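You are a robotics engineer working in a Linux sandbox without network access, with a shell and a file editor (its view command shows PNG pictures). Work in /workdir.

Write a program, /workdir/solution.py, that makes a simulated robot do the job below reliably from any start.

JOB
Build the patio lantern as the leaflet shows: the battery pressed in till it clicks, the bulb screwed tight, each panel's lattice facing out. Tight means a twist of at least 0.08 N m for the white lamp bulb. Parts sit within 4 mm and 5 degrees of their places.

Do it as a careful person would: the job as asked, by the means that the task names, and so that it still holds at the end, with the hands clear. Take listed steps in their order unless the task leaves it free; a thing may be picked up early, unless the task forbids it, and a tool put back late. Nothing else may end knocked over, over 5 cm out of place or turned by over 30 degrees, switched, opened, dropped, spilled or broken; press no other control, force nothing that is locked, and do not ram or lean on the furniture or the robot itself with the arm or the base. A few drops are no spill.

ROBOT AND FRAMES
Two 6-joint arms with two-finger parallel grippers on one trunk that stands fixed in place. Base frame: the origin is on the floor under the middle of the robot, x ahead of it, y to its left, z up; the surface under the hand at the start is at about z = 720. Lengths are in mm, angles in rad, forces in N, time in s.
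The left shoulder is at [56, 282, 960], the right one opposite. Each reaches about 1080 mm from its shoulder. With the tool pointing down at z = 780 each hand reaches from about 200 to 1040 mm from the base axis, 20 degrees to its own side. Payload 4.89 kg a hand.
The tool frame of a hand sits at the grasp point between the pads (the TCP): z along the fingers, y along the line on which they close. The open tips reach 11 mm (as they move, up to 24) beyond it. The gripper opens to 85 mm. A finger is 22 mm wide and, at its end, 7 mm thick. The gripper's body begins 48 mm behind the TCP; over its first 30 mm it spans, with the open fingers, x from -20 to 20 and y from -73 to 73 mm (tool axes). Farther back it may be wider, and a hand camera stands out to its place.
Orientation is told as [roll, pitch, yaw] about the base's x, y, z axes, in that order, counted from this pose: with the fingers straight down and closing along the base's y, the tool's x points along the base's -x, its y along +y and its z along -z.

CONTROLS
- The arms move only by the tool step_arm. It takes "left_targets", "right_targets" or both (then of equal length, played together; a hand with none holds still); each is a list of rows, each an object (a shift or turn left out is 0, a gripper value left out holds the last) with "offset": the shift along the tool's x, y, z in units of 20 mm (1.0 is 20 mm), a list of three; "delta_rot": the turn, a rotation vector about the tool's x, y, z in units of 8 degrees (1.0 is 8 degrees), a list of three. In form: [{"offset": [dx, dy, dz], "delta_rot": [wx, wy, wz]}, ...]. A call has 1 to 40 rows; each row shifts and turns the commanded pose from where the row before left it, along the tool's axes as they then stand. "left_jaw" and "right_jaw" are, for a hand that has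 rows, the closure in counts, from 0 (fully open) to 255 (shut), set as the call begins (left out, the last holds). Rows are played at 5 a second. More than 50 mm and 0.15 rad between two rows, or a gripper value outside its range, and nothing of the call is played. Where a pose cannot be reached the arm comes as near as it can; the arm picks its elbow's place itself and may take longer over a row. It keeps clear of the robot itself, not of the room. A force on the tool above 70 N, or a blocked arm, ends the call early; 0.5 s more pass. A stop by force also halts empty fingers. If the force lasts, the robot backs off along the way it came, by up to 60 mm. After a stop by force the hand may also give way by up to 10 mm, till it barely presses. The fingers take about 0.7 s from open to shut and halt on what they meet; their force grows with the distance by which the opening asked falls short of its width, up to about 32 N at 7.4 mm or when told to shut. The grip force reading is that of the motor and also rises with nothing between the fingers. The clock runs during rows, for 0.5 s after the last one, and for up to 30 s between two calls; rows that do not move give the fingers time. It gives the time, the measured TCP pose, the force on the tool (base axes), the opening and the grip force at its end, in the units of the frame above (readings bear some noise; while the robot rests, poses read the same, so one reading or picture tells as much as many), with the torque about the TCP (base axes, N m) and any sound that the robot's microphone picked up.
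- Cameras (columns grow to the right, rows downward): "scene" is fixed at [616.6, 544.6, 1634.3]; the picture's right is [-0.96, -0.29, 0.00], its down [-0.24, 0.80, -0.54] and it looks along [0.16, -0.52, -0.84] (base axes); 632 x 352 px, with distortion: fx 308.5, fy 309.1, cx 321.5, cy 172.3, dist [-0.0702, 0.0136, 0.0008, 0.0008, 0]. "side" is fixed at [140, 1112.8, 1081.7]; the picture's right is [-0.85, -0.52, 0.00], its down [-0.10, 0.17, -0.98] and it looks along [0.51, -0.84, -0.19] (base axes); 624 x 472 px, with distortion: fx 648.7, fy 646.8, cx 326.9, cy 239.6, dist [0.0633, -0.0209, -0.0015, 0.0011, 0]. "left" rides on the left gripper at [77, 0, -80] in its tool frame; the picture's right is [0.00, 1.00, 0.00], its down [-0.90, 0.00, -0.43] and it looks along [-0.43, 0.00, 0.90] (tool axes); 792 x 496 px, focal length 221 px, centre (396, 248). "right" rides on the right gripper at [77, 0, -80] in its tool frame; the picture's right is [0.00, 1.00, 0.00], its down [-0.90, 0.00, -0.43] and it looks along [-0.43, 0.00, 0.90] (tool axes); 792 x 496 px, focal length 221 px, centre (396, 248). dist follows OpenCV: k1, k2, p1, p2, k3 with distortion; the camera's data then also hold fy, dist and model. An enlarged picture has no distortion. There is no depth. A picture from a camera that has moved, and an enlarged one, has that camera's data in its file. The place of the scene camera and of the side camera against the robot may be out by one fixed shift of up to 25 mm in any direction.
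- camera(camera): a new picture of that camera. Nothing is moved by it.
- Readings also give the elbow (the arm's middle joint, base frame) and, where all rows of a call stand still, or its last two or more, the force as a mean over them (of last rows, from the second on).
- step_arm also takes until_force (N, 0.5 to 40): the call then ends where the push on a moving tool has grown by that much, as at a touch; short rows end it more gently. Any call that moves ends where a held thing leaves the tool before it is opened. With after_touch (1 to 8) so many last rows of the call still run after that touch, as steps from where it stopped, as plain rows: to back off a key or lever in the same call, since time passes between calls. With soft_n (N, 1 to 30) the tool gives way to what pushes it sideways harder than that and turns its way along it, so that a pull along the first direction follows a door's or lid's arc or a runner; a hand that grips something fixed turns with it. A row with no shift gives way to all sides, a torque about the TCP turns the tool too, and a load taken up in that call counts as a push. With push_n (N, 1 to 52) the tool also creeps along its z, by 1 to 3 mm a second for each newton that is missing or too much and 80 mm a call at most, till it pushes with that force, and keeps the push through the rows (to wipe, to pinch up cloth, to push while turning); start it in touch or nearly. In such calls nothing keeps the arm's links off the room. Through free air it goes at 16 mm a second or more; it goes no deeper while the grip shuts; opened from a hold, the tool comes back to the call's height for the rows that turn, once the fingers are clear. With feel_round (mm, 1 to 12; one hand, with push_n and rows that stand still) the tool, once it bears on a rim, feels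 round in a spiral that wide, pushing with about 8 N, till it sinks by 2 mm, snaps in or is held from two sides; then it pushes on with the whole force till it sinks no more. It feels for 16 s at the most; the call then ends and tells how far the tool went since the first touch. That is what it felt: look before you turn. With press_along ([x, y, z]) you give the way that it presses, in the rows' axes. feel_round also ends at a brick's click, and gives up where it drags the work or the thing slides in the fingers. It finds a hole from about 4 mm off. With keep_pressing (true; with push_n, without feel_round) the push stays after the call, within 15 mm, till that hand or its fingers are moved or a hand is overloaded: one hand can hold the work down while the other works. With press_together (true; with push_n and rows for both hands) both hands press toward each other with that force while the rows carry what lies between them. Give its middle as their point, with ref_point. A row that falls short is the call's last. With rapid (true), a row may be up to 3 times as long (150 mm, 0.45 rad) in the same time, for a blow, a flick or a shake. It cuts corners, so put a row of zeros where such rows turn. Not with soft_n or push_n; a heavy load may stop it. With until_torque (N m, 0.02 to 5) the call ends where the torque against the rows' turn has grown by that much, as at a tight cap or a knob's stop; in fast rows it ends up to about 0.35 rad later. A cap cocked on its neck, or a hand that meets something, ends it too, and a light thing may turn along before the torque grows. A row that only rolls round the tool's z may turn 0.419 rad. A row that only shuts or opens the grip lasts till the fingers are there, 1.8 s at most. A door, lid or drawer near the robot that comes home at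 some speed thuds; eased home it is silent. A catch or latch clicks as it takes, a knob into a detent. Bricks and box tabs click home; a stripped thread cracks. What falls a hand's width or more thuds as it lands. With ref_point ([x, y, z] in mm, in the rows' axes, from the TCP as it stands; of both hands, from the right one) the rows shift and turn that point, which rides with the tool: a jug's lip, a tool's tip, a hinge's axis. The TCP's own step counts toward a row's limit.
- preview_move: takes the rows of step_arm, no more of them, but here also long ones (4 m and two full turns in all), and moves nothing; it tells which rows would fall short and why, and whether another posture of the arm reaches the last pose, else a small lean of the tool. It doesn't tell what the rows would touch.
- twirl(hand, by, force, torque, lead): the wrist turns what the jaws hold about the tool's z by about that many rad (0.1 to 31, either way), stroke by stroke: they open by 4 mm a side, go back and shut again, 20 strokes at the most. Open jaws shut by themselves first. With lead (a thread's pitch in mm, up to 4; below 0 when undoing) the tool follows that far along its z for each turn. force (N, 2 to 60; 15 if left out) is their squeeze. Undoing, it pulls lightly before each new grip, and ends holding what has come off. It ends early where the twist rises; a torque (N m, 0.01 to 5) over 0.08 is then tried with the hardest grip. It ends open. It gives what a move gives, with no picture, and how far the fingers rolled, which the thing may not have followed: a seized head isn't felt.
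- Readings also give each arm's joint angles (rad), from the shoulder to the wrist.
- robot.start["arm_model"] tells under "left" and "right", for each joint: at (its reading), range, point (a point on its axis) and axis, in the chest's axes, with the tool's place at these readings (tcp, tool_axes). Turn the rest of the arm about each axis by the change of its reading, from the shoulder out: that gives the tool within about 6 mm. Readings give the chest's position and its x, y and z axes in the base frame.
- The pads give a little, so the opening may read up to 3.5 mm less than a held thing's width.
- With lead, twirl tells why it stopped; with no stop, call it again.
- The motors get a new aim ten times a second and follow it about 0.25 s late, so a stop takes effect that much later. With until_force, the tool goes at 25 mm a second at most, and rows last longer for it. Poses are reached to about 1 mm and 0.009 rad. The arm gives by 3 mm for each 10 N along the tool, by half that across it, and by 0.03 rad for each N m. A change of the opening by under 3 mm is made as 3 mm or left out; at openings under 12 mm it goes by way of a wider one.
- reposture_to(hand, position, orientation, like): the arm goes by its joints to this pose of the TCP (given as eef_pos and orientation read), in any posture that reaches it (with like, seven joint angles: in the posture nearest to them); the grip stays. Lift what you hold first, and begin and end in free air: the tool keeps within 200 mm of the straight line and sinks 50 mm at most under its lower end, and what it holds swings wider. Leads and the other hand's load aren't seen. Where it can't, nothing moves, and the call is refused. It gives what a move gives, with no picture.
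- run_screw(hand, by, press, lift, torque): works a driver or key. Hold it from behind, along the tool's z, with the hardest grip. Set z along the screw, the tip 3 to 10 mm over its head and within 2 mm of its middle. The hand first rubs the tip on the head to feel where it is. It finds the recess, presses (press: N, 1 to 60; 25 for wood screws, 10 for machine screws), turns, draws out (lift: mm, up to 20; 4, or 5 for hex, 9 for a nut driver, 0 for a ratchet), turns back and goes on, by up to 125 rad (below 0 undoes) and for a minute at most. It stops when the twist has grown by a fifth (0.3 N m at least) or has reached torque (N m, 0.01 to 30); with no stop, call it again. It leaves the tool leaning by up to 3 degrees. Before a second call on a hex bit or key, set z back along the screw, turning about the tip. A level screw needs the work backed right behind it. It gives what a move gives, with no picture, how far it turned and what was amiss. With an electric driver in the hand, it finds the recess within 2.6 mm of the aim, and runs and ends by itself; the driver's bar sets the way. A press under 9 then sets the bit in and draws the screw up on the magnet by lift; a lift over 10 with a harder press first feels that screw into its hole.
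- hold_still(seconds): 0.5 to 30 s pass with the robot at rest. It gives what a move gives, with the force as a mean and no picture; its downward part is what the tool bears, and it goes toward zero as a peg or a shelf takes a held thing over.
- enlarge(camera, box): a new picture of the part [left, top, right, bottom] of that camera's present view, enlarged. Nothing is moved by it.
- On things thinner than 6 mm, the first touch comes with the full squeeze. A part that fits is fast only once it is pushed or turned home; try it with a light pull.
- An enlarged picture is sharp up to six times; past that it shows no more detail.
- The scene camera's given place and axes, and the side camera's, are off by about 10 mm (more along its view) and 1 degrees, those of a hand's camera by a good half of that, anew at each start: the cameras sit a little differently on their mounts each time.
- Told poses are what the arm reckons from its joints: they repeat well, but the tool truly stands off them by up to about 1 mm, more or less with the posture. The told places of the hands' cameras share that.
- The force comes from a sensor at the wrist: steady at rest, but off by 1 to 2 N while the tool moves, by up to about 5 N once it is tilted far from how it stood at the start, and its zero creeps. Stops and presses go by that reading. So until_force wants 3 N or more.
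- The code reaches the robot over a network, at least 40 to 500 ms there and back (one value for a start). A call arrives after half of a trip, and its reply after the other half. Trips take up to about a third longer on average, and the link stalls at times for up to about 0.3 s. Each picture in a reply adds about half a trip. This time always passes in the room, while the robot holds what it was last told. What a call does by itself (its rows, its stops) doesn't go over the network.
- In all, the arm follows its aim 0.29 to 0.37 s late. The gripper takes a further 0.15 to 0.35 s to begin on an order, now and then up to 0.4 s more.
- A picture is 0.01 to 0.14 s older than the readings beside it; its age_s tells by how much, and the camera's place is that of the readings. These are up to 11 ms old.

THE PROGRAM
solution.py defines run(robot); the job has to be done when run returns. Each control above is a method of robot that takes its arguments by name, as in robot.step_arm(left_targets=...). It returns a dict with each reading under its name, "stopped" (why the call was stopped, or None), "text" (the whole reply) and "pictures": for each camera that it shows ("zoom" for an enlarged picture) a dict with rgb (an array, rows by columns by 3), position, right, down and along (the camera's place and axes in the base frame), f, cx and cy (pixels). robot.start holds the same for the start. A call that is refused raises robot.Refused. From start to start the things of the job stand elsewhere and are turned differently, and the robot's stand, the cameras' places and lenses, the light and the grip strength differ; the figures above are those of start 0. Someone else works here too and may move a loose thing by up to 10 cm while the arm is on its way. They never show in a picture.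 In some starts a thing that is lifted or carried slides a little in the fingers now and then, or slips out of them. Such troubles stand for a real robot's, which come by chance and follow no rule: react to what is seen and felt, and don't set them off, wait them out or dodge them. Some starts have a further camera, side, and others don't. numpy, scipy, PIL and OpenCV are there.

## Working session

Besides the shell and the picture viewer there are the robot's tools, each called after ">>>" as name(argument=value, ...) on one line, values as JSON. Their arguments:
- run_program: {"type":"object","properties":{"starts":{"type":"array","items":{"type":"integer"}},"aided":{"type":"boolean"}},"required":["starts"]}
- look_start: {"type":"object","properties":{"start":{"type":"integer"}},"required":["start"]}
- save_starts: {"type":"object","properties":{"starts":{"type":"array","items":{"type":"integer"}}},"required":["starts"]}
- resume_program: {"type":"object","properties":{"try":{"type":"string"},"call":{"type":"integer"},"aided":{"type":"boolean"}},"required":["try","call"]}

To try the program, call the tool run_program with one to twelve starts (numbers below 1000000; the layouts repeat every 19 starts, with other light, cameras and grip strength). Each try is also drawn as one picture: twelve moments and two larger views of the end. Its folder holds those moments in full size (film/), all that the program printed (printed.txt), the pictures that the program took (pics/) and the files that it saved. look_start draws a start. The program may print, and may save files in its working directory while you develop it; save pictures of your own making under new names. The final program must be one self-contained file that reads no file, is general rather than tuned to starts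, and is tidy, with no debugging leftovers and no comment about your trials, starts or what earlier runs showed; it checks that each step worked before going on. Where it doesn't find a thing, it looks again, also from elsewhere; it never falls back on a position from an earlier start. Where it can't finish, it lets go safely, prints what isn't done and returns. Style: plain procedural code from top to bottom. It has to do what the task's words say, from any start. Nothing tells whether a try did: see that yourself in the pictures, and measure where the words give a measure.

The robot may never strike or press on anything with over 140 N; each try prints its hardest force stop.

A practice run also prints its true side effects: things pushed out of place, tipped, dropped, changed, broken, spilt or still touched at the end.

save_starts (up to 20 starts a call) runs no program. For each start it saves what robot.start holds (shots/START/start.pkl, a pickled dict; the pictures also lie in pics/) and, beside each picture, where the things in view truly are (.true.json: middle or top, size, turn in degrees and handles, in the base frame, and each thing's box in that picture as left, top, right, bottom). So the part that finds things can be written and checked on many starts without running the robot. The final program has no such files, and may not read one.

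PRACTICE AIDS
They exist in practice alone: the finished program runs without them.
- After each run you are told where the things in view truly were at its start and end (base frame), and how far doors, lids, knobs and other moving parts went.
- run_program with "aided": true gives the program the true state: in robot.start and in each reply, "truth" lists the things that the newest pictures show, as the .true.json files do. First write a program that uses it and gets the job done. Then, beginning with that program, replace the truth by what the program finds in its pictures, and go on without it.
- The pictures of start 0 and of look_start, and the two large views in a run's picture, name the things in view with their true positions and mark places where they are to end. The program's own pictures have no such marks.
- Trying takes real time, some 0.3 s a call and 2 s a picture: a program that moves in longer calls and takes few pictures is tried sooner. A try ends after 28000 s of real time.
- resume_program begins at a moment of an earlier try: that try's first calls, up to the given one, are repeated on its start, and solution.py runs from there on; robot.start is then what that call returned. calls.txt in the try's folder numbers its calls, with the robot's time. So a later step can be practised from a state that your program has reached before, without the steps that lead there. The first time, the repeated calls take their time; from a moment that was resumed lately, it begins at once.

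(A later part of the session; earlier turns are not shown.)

View /workdir/runs/028_start91/film.png

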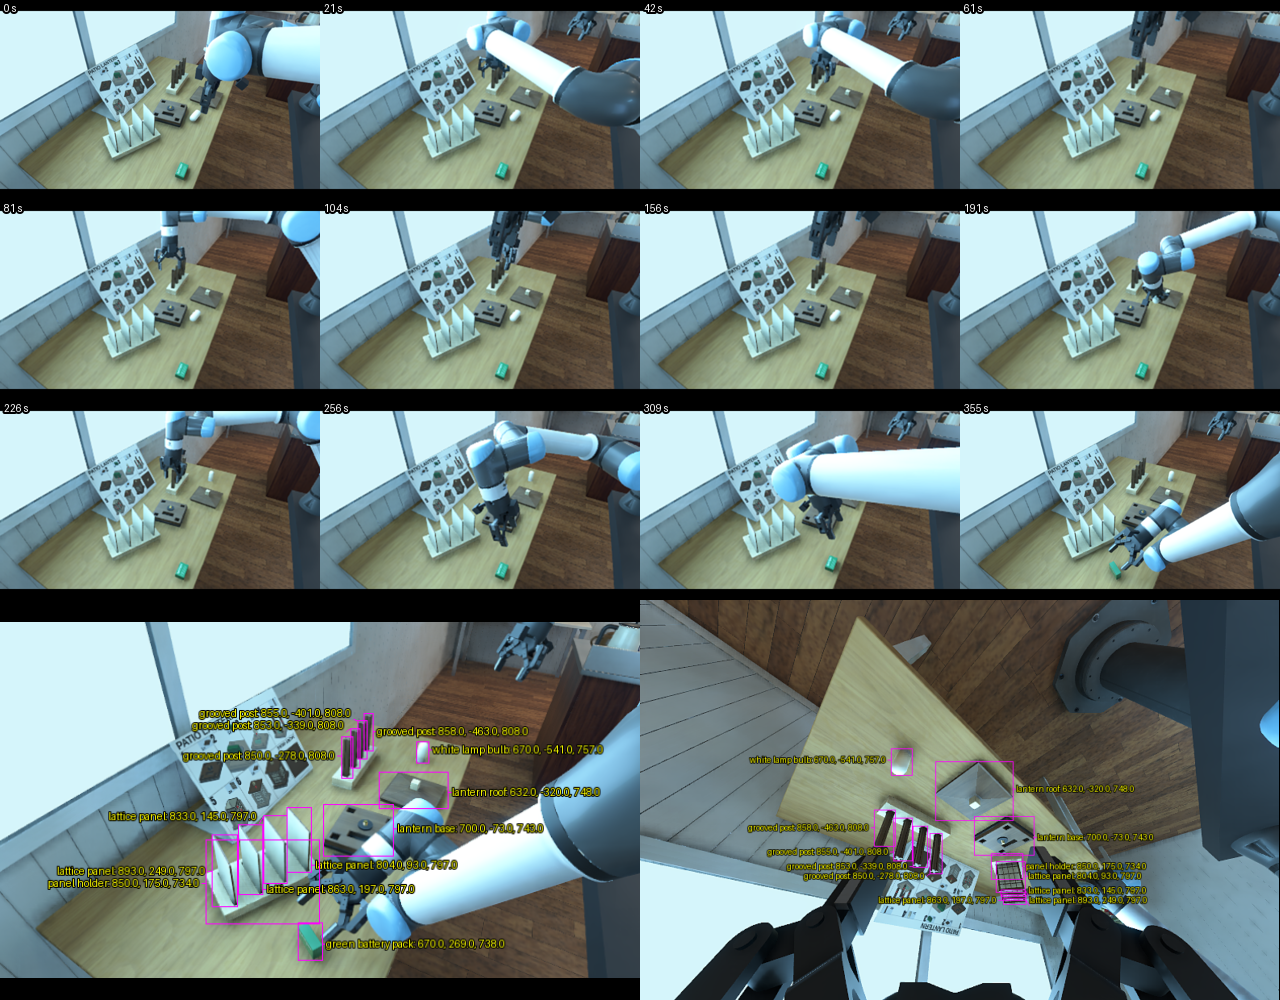

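```bash
cd /workdir; cat src/p4_steps.py
```

```text
# ---------------------------------------------------------------- taking and leaving things

def make_grip(pose, width, cost, spare=24, back=UP):
    """A way to hold a thing, in its own frame.

    The open hand comes from the direction 'back' to the pose 'entry', shuts, goes to the pose 'shut', and then
    has the thing at 'pose'. The three differ only where the hand has to tip the thing up.
    """
    return SimpleNamespace(pose=pose, entry=pose, shut=pose, back=back, width=width, cost=cost, opening=min(width + spare, 84))


def by_the_tips(at, yaw, lean, width):
    """The tool pose whose finger tips, shut on that width, reach down to a point."""
    return pointing(np.add(at, (0, 0, 11 * abs(np.sin(np.radians(lean))))), yaw, lean) @ frame((0, 0, -tip_reach(width)))


def top_grips(kind):
    """Ways to take an upright thing from above."""
    if kind == 'base':
        return [make_grip(by_the_tips((0, 12, 30.5), yaw, lean, 40), 40, abs(lean), 18)
                for yaw in range(0, 360, 15) for lean in (0, 8, 16, 24)]
    height, width, yaws, leans = {
        'battery': (44, 22, (0, 180), (0, 10, -10)),
        'bulb': (59, 36, range(0, 360, 30), (0,)),
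        'post': (146, 20, QUARTERS, steps(40, 10)),
        'panel': (134, 4.3, (0, 180), steps(40, 8)),
        'roof': (58, 24, QUARTERS, steps(20, 10))}[kind]
    return [make_grip(pointing((0, 0, height), yaw, lean), width, abs(lean)) for yaw in yaws for lean in leans]


def side_grips(thing, leans, turns):
    """Ways to take a lying thing from above; without a turn, a positive lean points the fingers toward its foot."""
    axes, half = thing.pose[:3, :3], np.array(SOLIDS[thing.kind][0][1])
    axis = axes[:, 2] if abs(axes[2, 2]) < 0.95 else axes[:, 1]
    deepest = min(15, half @ abs(nearest_axis(thing, UP) @ axes) - 2.5)
    places = (0, 28, -28, 55, -55, 70, -70) if thing.kind == 'post' else (0,)
    grips = []
    for turn, lean, along, sink in grid(turns, leans, places, (deepest, 3)):
        yaw = np.degrees(np.arctan2(axis[1], axis[0])) + 180 + turn
        across = frame(z=yaw)[:3, 1]
        closing = across if thing.kind == 'bulb' else nearest_axis(thing, across)
        width = 2 * half[np.argmax(abs(closing @ axes))]
        if width < 76:
            slope = np.degrees(np.arcsin(axis[2])) * np.cos(np.radians(turn))
            spot = squared(frame(middle_of(thing) + along * axis, y=slope, z=yaw), across, closing)
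            cost = abs(lean - leans[0]) + 40 * (width > 65) + 0.01 * along ** 2 + 2 * (deepest - sink)
            grips.append(make_grip(inv(thing.pose) @ spot @ by_the_tips(-sink * UP, 0, lean, width), width, cost, back=axes[2]))
    return grips


def askew_grips(cell, thing, grips):
    """These grips come at askew, so that the closing jaws swing a lying thing round where there is room for that."""
    others, rim, askew = besides(cell, thing), placed(thing.pose, outline(thing.kind)) + 3 * UP, []
    for grip in grips:
        tips = (thing.pose @ grip.pose @ frame((0, 0, tip_reach(grip.width))))[:3, 3]
        for swing in (25, -25, 45, -45):
            turn = frame(tips, z=swing) @ frame(-tips)
            if grip.width < 30 and gaps(placed(turn, rim), others).min() > 1:
                askew.append(make_grip(grip.pose, grip.width, grip.cost + 30 + abs(swing), 22 + abs(swing) // 2, grip.back))
                askew[-1].entry = askew[-1].shut = inv(thing.pose) @ turn @ thing.pose @ grip.pose
    return askew


def face_grips(panel):
    """Ways to take a fallen panel by its faces, at an edge of its upper half that stands free."""
    half, grips = np.array(SOLIDS['panel'][0][1]), []
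    for slant, aside, yaw in grid(steps(90, 22.5), (0, 30, -30), (0, 180)):
        sideways, _, back = frame(y=slant)[:3, :3].T
        to_edge = min((half[k] - aside * sideways[k] * np.sign(back[k])) / max(abs(back[k]), 1e-6) for k in (0, 2))
        pose = frame(centre_of('panel') + aside * sideways + to_edge * back, y=slant) @ pointing((0, 0, 4), yaw)
        length = ((pose[:3, 3] - outline('panel')) @ back).max()
        for skew, spare in ((0, 24), (0, 10), (15, 24), (28, 24)):
            grip = make_grip(pose, 4.3, 0.1 * abs(slant) + 0.1 * abs(aside) + 0.5 * skew + 0.5 * (24 - spare), spare, back)
            grip.entry = pose @ frame((0, 0, 14), x=skew * np.sign((panel.pose @ pose)[2, 1])) @ frame((0, 0, -14))
            grip.shut = shifted(grip.entry, pose[:3, 3] - grip.entry[:3, 3] - length * (back + grip.entry[:3, 2]))
            if (panel.pose[2, :3] @ back > -0.1) and (not skew or abs(panel.pose[2, 1]) > 0.7):
                grips.append(grip)
    return grips


def approach(thing, grip, by):
    """The open hand's pose so far short of a grip."""
    return thing.pose @ shifted(grip.entry, by * grip.back)


def plumb(pose):
    """The pose of a part that leans in its slot, set straight."""
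    return squared(pose @ frame((0, 0, 9)), pose[:3, 2], UP) @ frame((0, 0, -9))


def lifted(thing, tool, by):
    """The tool's pose when it has drawn a thing up; one that stands is set straight on the way."""
    return raised(plumb(thing.pose) @ inv(thing.pose) @ tool if upright(thing) else tool, by)


def strain(hand, tools):
    """A cost that grows with a stretched arm, a far rolled wrist and a reach across to the other side."""
    joints = joints_for(hand, tools)
    across = np.maximum(-SIDE[hand] * tools[:, 1, 3], 0)
    return 60 * np.maximum(0.55 - joints[:, 2], 0) + 1.5 * joints[:, 5] ** 2 + 0.08 * across


def access(cell, hand, thing, grips):
    """The room that the open hand has at each of these grips, on the way there and on lifting."""
    least = np.zeros(len(grips))
    for opening in {grip.opening for grip in grips}:
        some = [i for i, grip in enumerate(grips) if grip.opening == opening]
        tools = np.array([[approach(thing, grips[i], by) for by in (0, 25, 50)]
                          + [lifted(thing, thing.pose @ grips[i].shut, 50)] for i in some]).reshape(-1, 4, 4)
        gap = np.where(reachable(hand, tools), room(cell, hand, tools, opening, (thing,), other_arm=False), -100)
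        own = (gaps(placed(tools[::4], HAND_BALLS[:, :3]), [thing]) - HAND_BALLS[:, 3]).min(1)
        least[some] = np.where(own > 0, gap.reshape(-1, 4).min(1), -100)
    return least


def landings(cell, hand, thing, grip, goal):
    """The cost of each of a goal's poses for a thing held like this; infinite where it cannot be done."""
    tools = goal.poses @ grip.pose
    gap = room(cell, hand, tools, grip.opening, (thing, goal.on), other_arm=False)
    fine, easy = [(gap > least) & reachable(hand, tools, spare) & reachable(hand, raised(tools, goal.hover + 5), spare)
                  for least, spare in ((4, 0), (8, 0.05))]
    return np.where(fine, goal.costs + strain(hand, raised(tools, goal.hover)) + 40 * ~easy, np.inf)


def plan_move(cell, thing, grips, goal):
    """The hand and grip with which a thing is best taken to a goal, or None."""
    picks, choices = [], []
    for hand in SIDE:
        for grip, gap in zip(grips, access(cell, hand, thing, grips)):
            if gap > 4:
                above = lifted(thing, thing.pose @ grip.shut, 50)
                cost = grip.cost + strain(hand, above[None])[0] + max(20 - gap, 0) + 4 * (hand != cell.hand)
                picks.append((cost, hand, grip, above))
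    for cost, hand, grip, above in sorted(picks, key=lambda pick: pick[0]):
        if len(choices) < 60 and len(goal.poses):
            costs = cost + landings(cell, hand, thing, grip, goal)
            choices += [(costs[i], hand, grip, above, goal.poses[i]) for i in np.argsort(costs)[:3] if costs[i] < np.inf]
    for _, hand, grip, above, target in sorted(choices, key=lambda choice: choice[0])[:30]:
        end = raised(target @ grip.pose, goal.hover)
        if (route(cell, hand, cell.aim[hand], approach(thing, grip, 50), grip.opening, other_arm=False)
                and route(cell, hand, above, end, grip.width, load_of(thing.kind, grip.pose), (thing,), other_arm=False)):
            return hand, grip
    return None


def reach_for(cell, hand, thing, grip):
    """Brings the open hand up to a thing, looking till the thing is seen to lie right in front of it."""
    take_hand(cell, hand)
    travel(cell, hand, approach(thing, grip, 50), grip.opening)
    if thing.kind == 'panel' and thing.on is None and abs(thing.pose[2, :3] @ grip.back) < 0.8:
        return  # from the side, a panel shows too little of itself
    for _ in range(3):
        expected = thing.pose
        look_at(cell, hand, thing)
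        go(cell, hand, approach(thing, grip, 35))
        if apart(expected, thing.pose)[0] < 2:
            return
    raise Setback(f'the {thing.kind} does not keep still')


def close_on(cell, hand, thing, grip):
    set_jaws(cell, hand, 0)
    for _ in range(3):
        if apart(tool_pose(cell, hand), thing.pose @ grip.shut)[0] > 10:
            glide(cell, hand, thing.pose @ grip.shut, 4, rest=2)
    if abs(opening_of(cell, hand) - grip.width + 0.5) > 2.5:
        thing.on = 'lost'
        raise Setback(f'the fingers missed the {thing.kind}')
    thing.on, thing.width = hand, opening_of(cell, hand)
    thing.grip = grip.pose @ inv(thing.pose @ grip.shut) @ tool_pose(cell, hand)
    thing.first_overhang = overhang(thing)
    take_reading(cell, cell.reading)


def take_hold(cell, hand, thing, grip):
    reach_for(cell, hand, thing, grip)
    glide(cell, hand, approach(thing, grip, 0), 5, until_force=8)
    if apart(tool_pose(cell, hand), approach(thing, grip, 0))[0] > 3:
        glide(cell, hand, approach(thing, grip, 50), 8)
        thing.on = 'lost'
        raise Setback(f'the fingers met something on the way to the {thing.kind}')
    close_on(cell, hand, thing, grip)


def stand_back(cell, hand, thing, stood):
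    """Lowers a lifted thing to where it stood, and tells whether it got there; if not, it is lifted again."""
    steer(cell, hand, thing, raised(stood, thing.pose[2, 3] - stood[2, 3]), 2, until_force=4)
    glide(cell, hand, raised(cell.aim[hand], -55), 2, until_force=4)
    if thing.kind == 'post' and thing.pose[2, 3] > stood[2, 3] + 6:
        play(cell, hand, [STILL] * 2, push_n=8, feel_round=4)
    if thing.pose[2, 3] > stood[2, 3] + 6:
        go(cell, hand, raised(cell.aim[hand], 25), 10)
        return False
    return True


def pick_up(cell, hand, thing, grip):
    """Takes and lifts a thing; one that slides to the finger tips is stood back and taken afresh."""
    host = thing.on
    for may_retake in (upright(thing), False):
        take_hold(cell, hand, thing, grip)
        stood = plumb(thing.pose)
        go(cell, hand, lifted(thing, cell.aim[hand], 50), 10)
        if not (may_retake and hangs_loose(cell, hand, thing) and stand_back(cell, hand, thing, stood)):
            return
        let_go(cell, hand, host)
        thing.pose = stood


def carry(cell, hand, thing, goal):
    """Takes a held thing to just above the best of a goal's poses and returns that one's index."""
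    grip = make_grip(thing.grip, opening_of(cell, hand), 0)
    costs, load = landings(cell, hand, thing, grip, goal), load_of(thing.kind, thing.grip)
    costs += 6 * np.nan_to_num(abs(joints_for(hand, goal.poses @ thing.grip) - joints_for(hand, cell.aim[hand][None]))).max(1)
    for i in np.argsort(costs)[:8]:
        end = raised(goal.poses[i] @ thing.grip, goal.hover)
        if np.isfinite(costs[i]) and route(cell, hand, cell.aim[hand], end, grip.width, load, other_arm=False):
            travel(cell, hand, end)
            return i
    raise Setback(f'there is no clear way for the {thing.kind}')


def let_go(cell, hand, on=None):
    """Opens the hand and draws it up clear of what it held."""
    thing = held_by(cell, hand)
    if thing:
        thing.on = on
    set_jaws(cell, hand, min(opening_of(cell, hand) + 22, 85))
    go(cell, hand, raised(tool_pose(cell, hand), 45), 12)


def served(cell, thing, spots):
    """Which places lie in reach of a hand that could take a standing part on from there to its seat."""
    grips, base = np.array([grip.pose for grip in top_grips(thing.kind)]), [the(cell, 'base'), *cell.reserved][-1]
    ends = raised(base.pose @ SEATS[thing.kind][0] @ grips, DEPTH[thing.kind] + HOVER + 5)
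    starts = shifted(np.tile(pointing(grips[0, :3, 3] + 50 * UP), (len(spots), 1, 1)), spots)
    return np.any([reachable(hand, starts, 0.05) & reachable(hand, ends).any() for hand in SIDE], 0)


def free_spots(cell, thing, radius):
    """Places on the table with room for a thing of that radius, and what speaks against each."""
    spots = grid(np.arange(460, 900, 30.0), steps(540, 30.0), [TABLE + 5])
    gap = gaps(spots, [other for other in cell.things if other is not thing] + cell.reserved) - radius
    edge = inside_table(cell, spots) - radius
    costs = 0.25 * np.maximum(100 - gap, 0) + 0.15 * np.maximum(120 - edge, 0) + 0.02 * norm(spots - thing.pose[:3, 3], axis=1)
    costs += 0.05 * np.maximum(norm(spots[:, :2], axis=1) - 700, 0) + 60 * ~served(cell, thing, spots)
    order = [i for i in np.argsort(costs) if gap[i] > 25 and edge[i] > 15][:120]
    return spots[order] - (0, 0, 5), costs[order]


def footprint(thing):
    return {'roof': 75, 'post': 80, 'panel': 88}.get(thing.kind, 38)


def table_goal(cell, thing, attitude, radius):
    """The free places on the table for a thing in that attitude, turned any way."""
    spots, costs = free_spots(cell, thing, radius)
    turns = np.array([frame(z=yaw) @ attitude for yaw in range(0, 360, 30)])
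    poses = shifted(np.tile(turns, (len(spots), 1, 1)), np.repeat(spots, len(turns), 0))
    rims = placed(poses, outline(thing.kind))
    gap = gaps(rims, [other for other in cell.things if other is not thing] + cell.reserved).min(1, initial=1000)
    costs = np.repeat(costs, len(turns)) + np.maximum(45 - gap, 0) + np.maximum(15 - inside_table(cell, rims).min(1), 0)
    return SimpleNamespace(poses=poses[gap > 14], costs=costs[gap > 14], hover=HOVER, on=None)


def set_down(cell, hand, thing, goal):
    target = goal.poses[carry(cell, hand, thing, goal)]
    look_at_load(cell, hand, thing)
    go(cell, hand, raised(target, 8) @ thing.grip, 6)
    if glide(cell, hand, raised(target, -15) @ thing.grip, 1.5, until_force=4):
        raise Setback(f'the {thing.kind} did not meet the table')
    rested = shifted(target, (*(thing.pose[:2, 3] - target[:2, 3]), 0))
    let_go(cell, hand)
    relocate(cell, thing, rested)
    look_at(cell, hand, thing)


def transfer(cell, thing, grips, goal):
    """Moves a thing to a place on the table or in its holder, and tells whether there was a way to do it."""
    plan = plan_move(cell, thing, grips, goal)
    if plan:
        pick_up(cell, plan[0], thing, plan[1])
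        (stow if goal.on else set_down)(cell, plan[0], thing, goal)
    return bool(plan)


def stand_up(cell, thing):
    """Stands a lying thing on its foot, first laying it down elsewhere if that can't be done from where it is."""
    for _ in range(3):
        grips = side_grips(thing, (30, 22), (0,))
< truncated lines 292-508 >
...])
    reach_for(cell, hand, base, grip)
    go(cell, hand, raised(base.pose @ grip.pose, 8), 8)
    glide(cell, hand, raised(base.pose @ grip.pose, -8), 2, until_force=5)
    if abs(tool_pose(cell, hand)[2, 3] - (base.pose @ grip.pose)[2, 3] + 3) > 4:
        raise Setback('the fingers met something on the way to the base')
    go(cell, hand, base.pose @ grip.pose, 4)
    close_on(cell, hand, base, grip)
    glide(cell, hand, raised(site @ base.grip, 1), 10)
    let_go(cell, hand)
    relocate(cell, base, frame((*base.pose[:2, 3], TABLE), z=heading(base.pose)))
    look_at(cell, hand, base, 18, 24)


def place_base(cell):
    """Slides the base, a stretch at a time, to where the lantern can be built, and clears its way first."""
    base = the(cell, 'base')
    for _ in range(6):
        site = choose_site(cell, base)
        cell.reserved = [SimpleNamespace(kind='base', pose=pose) for pose in line(base.pose, site, 30)]
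        for thing in [the(cell, kind) for kind in ('roof', 'battery', 'bulb') if the(cell, kind).on is None]:
            rim = placed(thing.pose, outline(thing.kind))
            if gaps(rim, cell.reserved[1:]).min() < min(35, gaps(rim, [base]).min() - 2):
                set_out(cell, thing)
        cell.reserved = []
        drag_base(cell, base, line(base.pose, site, 10)[:12][-1])
        if well_placed(cell, base.pose, 0.06, 28):
            return
    raise Setback('the base did not come along all the way')


# ---------------------------------------------------------------- fitting the parts

def seat_goal(kind, host, seats):
    poses = np.array([host.pose @ seat @ frame(z=turn) for seat in seats for turn in TURNS[kind]])
    return SimpleNamespace(poses=poses, costs=np.zeros(len(poses)), hover=depth_in(host, kind) + HOVER, on=host)


def depth_in(host, kind):
    """How far above its seat a part first meets what it goes into."""
    return DEPTH[kind] if host.kind == 'base' else 2 * centre_of(host.kind)[2] - SLOTS[kind][0][2, 3]


def between_posts(cell, pose):
    """A panel's pose brought into line with the tops of its two posts."""
    first, second = [top_of(post) for post in posts_beside(cell, pose)]
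    (x, y, _), (dx, dy, _) = (first + second) / 2, second - first
    return frame((x, y, pose[2, 3]), z=np.degrees(np.arctan2(dy, dx)))


def line_up(cell, hand, thing, host, seat):
    """Holds a part square and close over its seat, going by the pictures."""
    for attempt in range(6):
        views = look_at_load(cell, hand, thing, host)
        wanted = raised(host.pose @ seat, depth_in(host, thing.kind) + 7)
        if (thing.kind, host.kind) == ('panel', 'base'):
            check_lantern(cell, views)
            look_at_grooves(cell, views, thing)
            wanted = between_posts(cell, wanted)
        distance, angle = apart(thing.pose, wanted)
        if not steer(cell, hand, thing, wanted, 5, rest=1, until_force=5):
            go(cell, hand, raised(tool_pose(cell, hand), 15), 5)
        elif distance < 1.4 + 0.15 * attempt and angle < 0.8 + 0.05 * attempt:
            return
    raise Setback(f'the {thing.kind} could not be lined up')


def standing_proud(thing, host, seat):
    """How far a part still has to go down."""
    return thing.pose[2, 3] - (host.pose @ seat)[2, 3]


def lower_in(cell, hand, thing, host, seat):
    """Lowers a part into its seat, feeling round if it catches on the rim, and tells whether it went in."""
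    entry, short = depth_in(host, thing.kind), {'battery': 8, 'bulb': 7.5}.get(thing.kind, 1.5)
    glide(cell, hand, raised(cell.aim[hand], -min(18, entry + 7)), 2, until_force=4)
    for may_feel in (thing.kind != 'panel', False):
        if short < standing_proud(thing, host, seat) < entry - 3:
            glide(cell, hand, raised(cell.aim[hand], -3 - standing_proud(thing, host, seat)), 5, until_force=8)
        if not may_feel or standing_proud(thing, host, seat) < max(short + 1, 4):
            break
        play(cell, hand, [STILL] * 2, push_n=8, feel_round=4)
    if standing_proud(thing, host, seat) > short:
        look_at_load(cell, hand, thing, host)
    return standing_proud(thing, host, seat) < (entry / 2 if thing.kind == 'panel' else short + 1)


def run_down_grooves(cell, hand, panel, base, seat):
    """Lowers a panel between its posts, seeing on the way that it does not force them apart; tells whether it went in."""
    glide(cell, hand, raised(cell.aim[hand], -18), 2, until_force=4)
    if standing_proud(panel, base, seat) > DEPTH['panel'] - 3:
        return False
    for proud in (70, -3):
        steer(cell, hand, panel, raised(base.pose @ seat, proud), 5, until_force=8)
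        if standing_proud(panel, base, seat) > 1.5:
            parts_amiss(cell, look_at_load(cell, hand, panel, base))
            first, second = [top_of(post) for post in posts_beside(cell, panel.pose)]
            if norm(second - first) > 119.5 or standing_proud(panel, base, seat) > proud + 20:
                return False
    return True


def insert(cell, hand, thing, goal):
    """Takes a held part to the best of a goal's seats and lowers it in; returns that seat."""
    host = goal.on
    if thing.kind == 'bulb':
        goal.costs = 30 * abs(joints_for(hand, goal.poses @ thing.grip)[:, 5] - 1.2 * SIDE[hand])
    seat = inv(host.pose) @ goal.poses[carry(cell, hand, thing, goal)]
    post_watcher(cell, host, goal.hover)
    lower = run_down_grooves if (thing.kind, host.kind) == ('panel', 'base') else lower_in
    for _ in range(3):
        line_up(cell, hand, thing, host, seat)
        if lower(cell, hand, thing, host, seat):
            return seat
        go(cell, hand, raised(tool_pose(cell, hand), depth_in(host, thing.kind) + 10 - standing_proud(thing, host, seat)), 3)
    raise Setback(f'the {thing.kind} does not go in')


def press_battery(cell, hand):
    for force in (22, 32, 42):
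        play(cell, hand, [STILL] * 4, push_n=force)
        if cell.clicked:
            return
    raise Setback('the battery did not click')


def screw_bulb(cell, hand):
    play(cell, hand, [{'delta_rot': [0, 0, 1.5]}] * 10, push_n=6, until_torque=0.15)
    held_by(cell, hand).on = None
    for _ in range(3):
        reply = take_reading(cell, cell.robot.twirl(hand=hand, by=25, lead=1.75, torque=0.15))
        rebase(cell, hand)
        if 'rose to the torque' in reply['text']:
            return
    raise Setback('the bulb did not come tight')


def confirm(cell, hand, thing, seat):
    """Sees that a part which was let go sits in its seat, and that it has upset no other."""
    base, fits = the(cell, 'base'), []
    thing.pose = base.pose @ seat
    views = look_with_both(cell, hand, [thing, base])
    for rises in (steps(1, 1), np.arange(4, 16)):
        thing.pose = base.pose @ seat
        shifts = np.outer(rises, UP)
        merit = fit_with_host(cell, views, thing, base, thing.pose, (0.8, 0.8, 2, 0.4, 0.4, 1), [frame()], shifts)[0]
        fits.append((merit, thing.pose, base.pose))
    merit, thing.pose, base_pose = max(fits, key=lambda fit: fit[0])
    relocate(cell, base, base_pose)
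    if merit < FAIR or not take_as_fitted(cell, thing):
        thing.on = 'lost'
        raise Setback(f'the {thing.kind} does not sit right')
    if thing.kind != 'roof':
        check_lantern(cell, views)


def take_as_fitted(cell, thing):
    """Notes a part as fitted if it sits fast in one of its seats, and tells whether it does."""
    base = the(cell, 'base')
    for seat in free_seats(cell, thing, base, SEATS[thing.kind]) if thing.fast else []:
        for turn in range(0, 360, 3) if thing.kind == 'bulb' else TURNS[thing.kind]:
            pose = base.pose @ seat @ frame(z=turn)
            distance, angle = apart(thing.pose, pose)
            if distance < 4 and abs(thing.pose[2, 3] - pose[2, 3]) < 3 and angle < 4:
                thing.on, thing.pose = base, pose
                return True
    return False


def seat_under(cell, thing):
    """The free seat, turned as the part is, at which a post or panel stands with its foot; or None."""
    base = the(cell, 'base')
    seats = [seat @ frame(z=turn) for seat in free_seats(cell, thing, base, SEATS[thing.kind]) for turn in TURNS[thing.kind]]
    near = [seat for seat in seats if thing.kind in SLOTS and apart(base.pose @ seat, thing.pose)[0] < 14]
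    return min(near, key=lambda seat: apart(base.pose @ seat, thing.pose)[1], default=None)


def straighten(cell, post, seat):
    """Sets a post straight in its socket and pushes it home, without drawing it off the panels beside it."""
    base = the(cell, 'base')
    goal = SimpleNamespace(poses=np.array([base.pose @ seat]), costs=np.zeros(1), hover=50, on=base)
    plan = plan_move(cell, post, top_grips('post'), goal)
    if not plan:
        raise Setback('no hand can get at the post')
    take_hold(cell, plan[0], post, plan[1])
    for proud in (standing_proud(post, base, seat) + 1, -3):
        steer(cell, plan[0], post, raised(base.pose @ seat, proud), 2, until_force=10)
    let_go(cell, plan[0])
    post_watcher(cell, base, 0)
    confirm(cell, plan[0], post, seat)


def install(cell, kind):
    """Takes the next part of a kind from wherever it is and fits it, the far seats first."""
    base = the(cell, 'base')
    thing = min((thing for thing in all_of(cell, kind) if thing.on is not base), key=lambda thing: (
        thing.on != cell.hand, seat_under(cell, thing) is None, thing.tries // 4, thing.on not in (None, 'lost'),
        -abs(thing.pose[1, 3])))
    thing.tries += 1
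    if thing.on == 'lost':
        put_away(cell)
        find(cell, [thing])
        if take_as_fitted(cell, thing):
            return
    if kind == 'post' and thing.on is None and seat_under(cell, thing) is not None and undone(cell).count('panel') < 4:
        straighten(cell, thing, seat_under(cell, thing))
        return
    seats = [max(free_seats(cell, thing, base, SEATS[kind]), key=lambda seat: (base.pose @ seat)[0, 3])]
    if thing.on != cell.hand or not can_land(cell, thing, seat_goal(kind, base, seats)):
        put_away(cell)
        plan = upright(thing) and plan_move(cell, thing, top_grips(kind), seat_goal(kind, base, seats))
        if not plan:
            (recover_panel if kind == 'panel' else set_out)(cell, thing)
            plan = plan_move(cell, thing, top_grips(kind), seat_goal(kind, base, seats))
        if not plan:
            raise Setback(f'no hand can take the {kind} to its seat')
        pick_up(cell, plan[0], thing, plan[1])
    hand = cell.hand
    seat = insert(cell, hand, thing, seat_goal(kind, base, seats))
    if kind == 'battery':
        press_battery(cell, hand)
    elif kind == 'bulb':
        screw_bulb(cell, hand)
    thing.fast = True
    let_go(cell, hand)
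    confirm(cell, hand, thing, seat)


def can_land(cell, thing, goal):
    """Whether a held part is held from above so that it can go straight to a goal."""
    grip = make_grip(thing.grip, thing.width, 0)
    return thing.grip[2, 2] < -0.8 and np.isfinite(landings(cell, cell.hand, thing, grip, goal)).any()


# ---------------------------------------------------------------- the job

def put_away(cell):
    """Empties the working hand: a post or panel goes back into its holder if it can, anything else onto the table."""
    hand, thing = cell.hand, held_by(cell, cell.hand)
    if thing is None:
        return
    attitudes = (frame(), attitude_of(thing))[thing.kind == 'panel':]
    goals = [holder_goal(cell, thing)] if thing.kind in SLOTS and cell.setbacks < 6 else []
    goals += [table_goal(cell, thing, attitude, footprint(thing)) for attitude in attitudes]
    for goal in goals:
        if len(goal.poses) and np.isfinite(landings(cell, hand, thing, make_grip(thing.grip, thing.width, 0), goal)).any():
            (stow if goal.on else set_down)(cell, hand, thing, goal)
            return
    raise Setback(f'there is no place to put the {thing.kind} down')


def unload(cell):
    """Lowers whatever is still held till it bears on something, and lets go."""
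    hand = cell.hand
    if held_by(cell, hand):
        glide(cell, hand, raised(cell.aim[hand], TABLE - cell.aim[hand][2, 3]), 5, until_force=4)
        let_go(cell, hand)


def get_clear(cell):
    """Draws the working hand up out of whatever it was at."""
    hand, thing = cell.hand, held_by(cell, cell.hand)
    rebase(cell, hand)
    if thing is None and cell.shut[hand]:
        set_jaws(cell, hand, min(opening_of(cell, hand) + 20, 85))
    load = load_of(thing.kind, thing.grip) if thing else None
    if room(cell, hand, cell.aim[hand][None], opening_of(cell, hand), load=load, other_arm=False)[0] < 40:
        follow(cell, hand, thinned(ascent(hand, cell.aim[hand], cell.aim[hand][2, 3] + 30)), rest=1)


def forget(cell):
    """Has everything that rests on the table looked for afresh."""
    for thing in cell.things:
        if thing.on is None:
            thing.on = 'lost'


def undone(cell):
    """The parts that are not yet fitted, in the leaflet's order."""
    return [thing.kind for kind in SEATS for thing in all_of(cell, kind) if thing.on is not the(cell, 'base')]


def set_up(robot):
    """All that the program knows: the hands' state, the cameras' mounts, the table and the things, not yet found."""
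    cell = SimpleNamespace(
        robot=robot, reading=robot.start, setbacks=0, clicked=False,
        hand='left', watcher=None, aim={}, shut={hand: False for hand in SIDE},
        calibrated=set(), mount_error={hand: np.eye(4) for hand in SIDE},
        table=np.array([[0, 0, -1000.0]]), wood={}, things=[], reserved=[])
    for hand in SIDE:
        rebase(cell, hand)
    for kind in ('base', 'leaflet', 'panel holder', 'post holder', 'roof', 'battery', 'bulb'):
        add_thing(cell, kind, frame(), 'lost')
    for kind, slots in SLOTS.items():
        for slot in slots:
            add_thing(cell, kind, slot @ LEAN[kind], the(cell, kind + ' holder'))
    return cell


def run(robot):
    cell, troubles = set_up(robot), (Setback, robot.Refused, ValueError)
    for _ in range(70):
        if not undone(cell) or cell.setbacks == 12:
            break
        try:
            if cell.setbacks:
                get_clear(cell)
            if cell.setbacks in (3, 6, 9):
                forget(cell)
            survey(cell)
            if 'bulb' in undone(cell) and not well_placed(cell, the(cell, 'base').pose, 0.06, 28):
                put_away(cell)
                place_base(cell)
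            install(cell, undone(cell)[0])
            cell.setbacks = 0
        except troubles as trouble:
            print(f'Setback: {trouble}.')
            cell.setbacks += 1
    for step in (get_clear, survey, put_away, unload, lambda cell: park(cell, 'left'), lambda cell: park(cell, 'right')):
        try:
            step(cell)
        except troubles as trouble:
            print(f'Setback: {trouble}.')
    print(f'Not fitted: {", ".join(undone(cell))}.' if undone(cell) else 'The lantern is built.')
```

```bash
cd /workdir; cat build.sh; ls runs/028_start91/pics | tail -12; ls runs/028_start91/film; ls dev; cat dev/devlog.py 2>/dev/null | head -80
```

```text
#!/bin/sh
# dev build (with logging) or final build: ./build.sh [final]
cd /workdir
cat src/p1_model.py src/p2_motion.py src/p3_vision.py src/p3b_looking.py src/p4_steps.py > solution.py
[ "$1" = final ] || cat dev/log.py >> solution.py
[ "$1" = drops ] && cat dev/drops.txt dev/drop.py >> solution.py
python3 -c "import ast;ast.parse(open('solution.py').read())"
129_zoom.json
129_zoom.png
130_zoom.json
130_zoom.png
136_zoom.json
136_zoom.png
146_zoom.json
146_zoom.png
147_zoom.json
147_zoom.png
153_zoom.json
153_zoom.png
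00_0s.png
01_21s.png
02_42s.png
03_61s.png
04_81s.png
05_104s.png
06_156s.png
07_191s.png
08_226s.png
09_256s.png
10_309s.png
11_355s.png
aid.py
chk.py
drop.py
drops.txt
e1.py
e2.py
e3.py
e4.py
e5.py
e6.py
fit0.py
gen.py
kin.py
lay.py
layouts.pkl
lib0.py
log.py
mk.sh
mk_layouts.py
mock.py
mont.py
moves.py
ov.py
plot.py
random.pkl
short.py
slid.py
slides.py
sub.py
t2.sh
t_amiss.py
t_base.py
t_cal.py
t_confirm.py
t_face.py
t_hold.py
t_hold2.py
t_kin.py
t_leaf.py
t_load.py
t_one.py
t_pairs.py
t_riders.py
t_roof.py
t_round.py
t_search.py
t_site.py
t_survey.py
t_table.py
t_vote.py
t_watch.py
tr.py
troubles.py
u.py
vu.py
wedge.py
```

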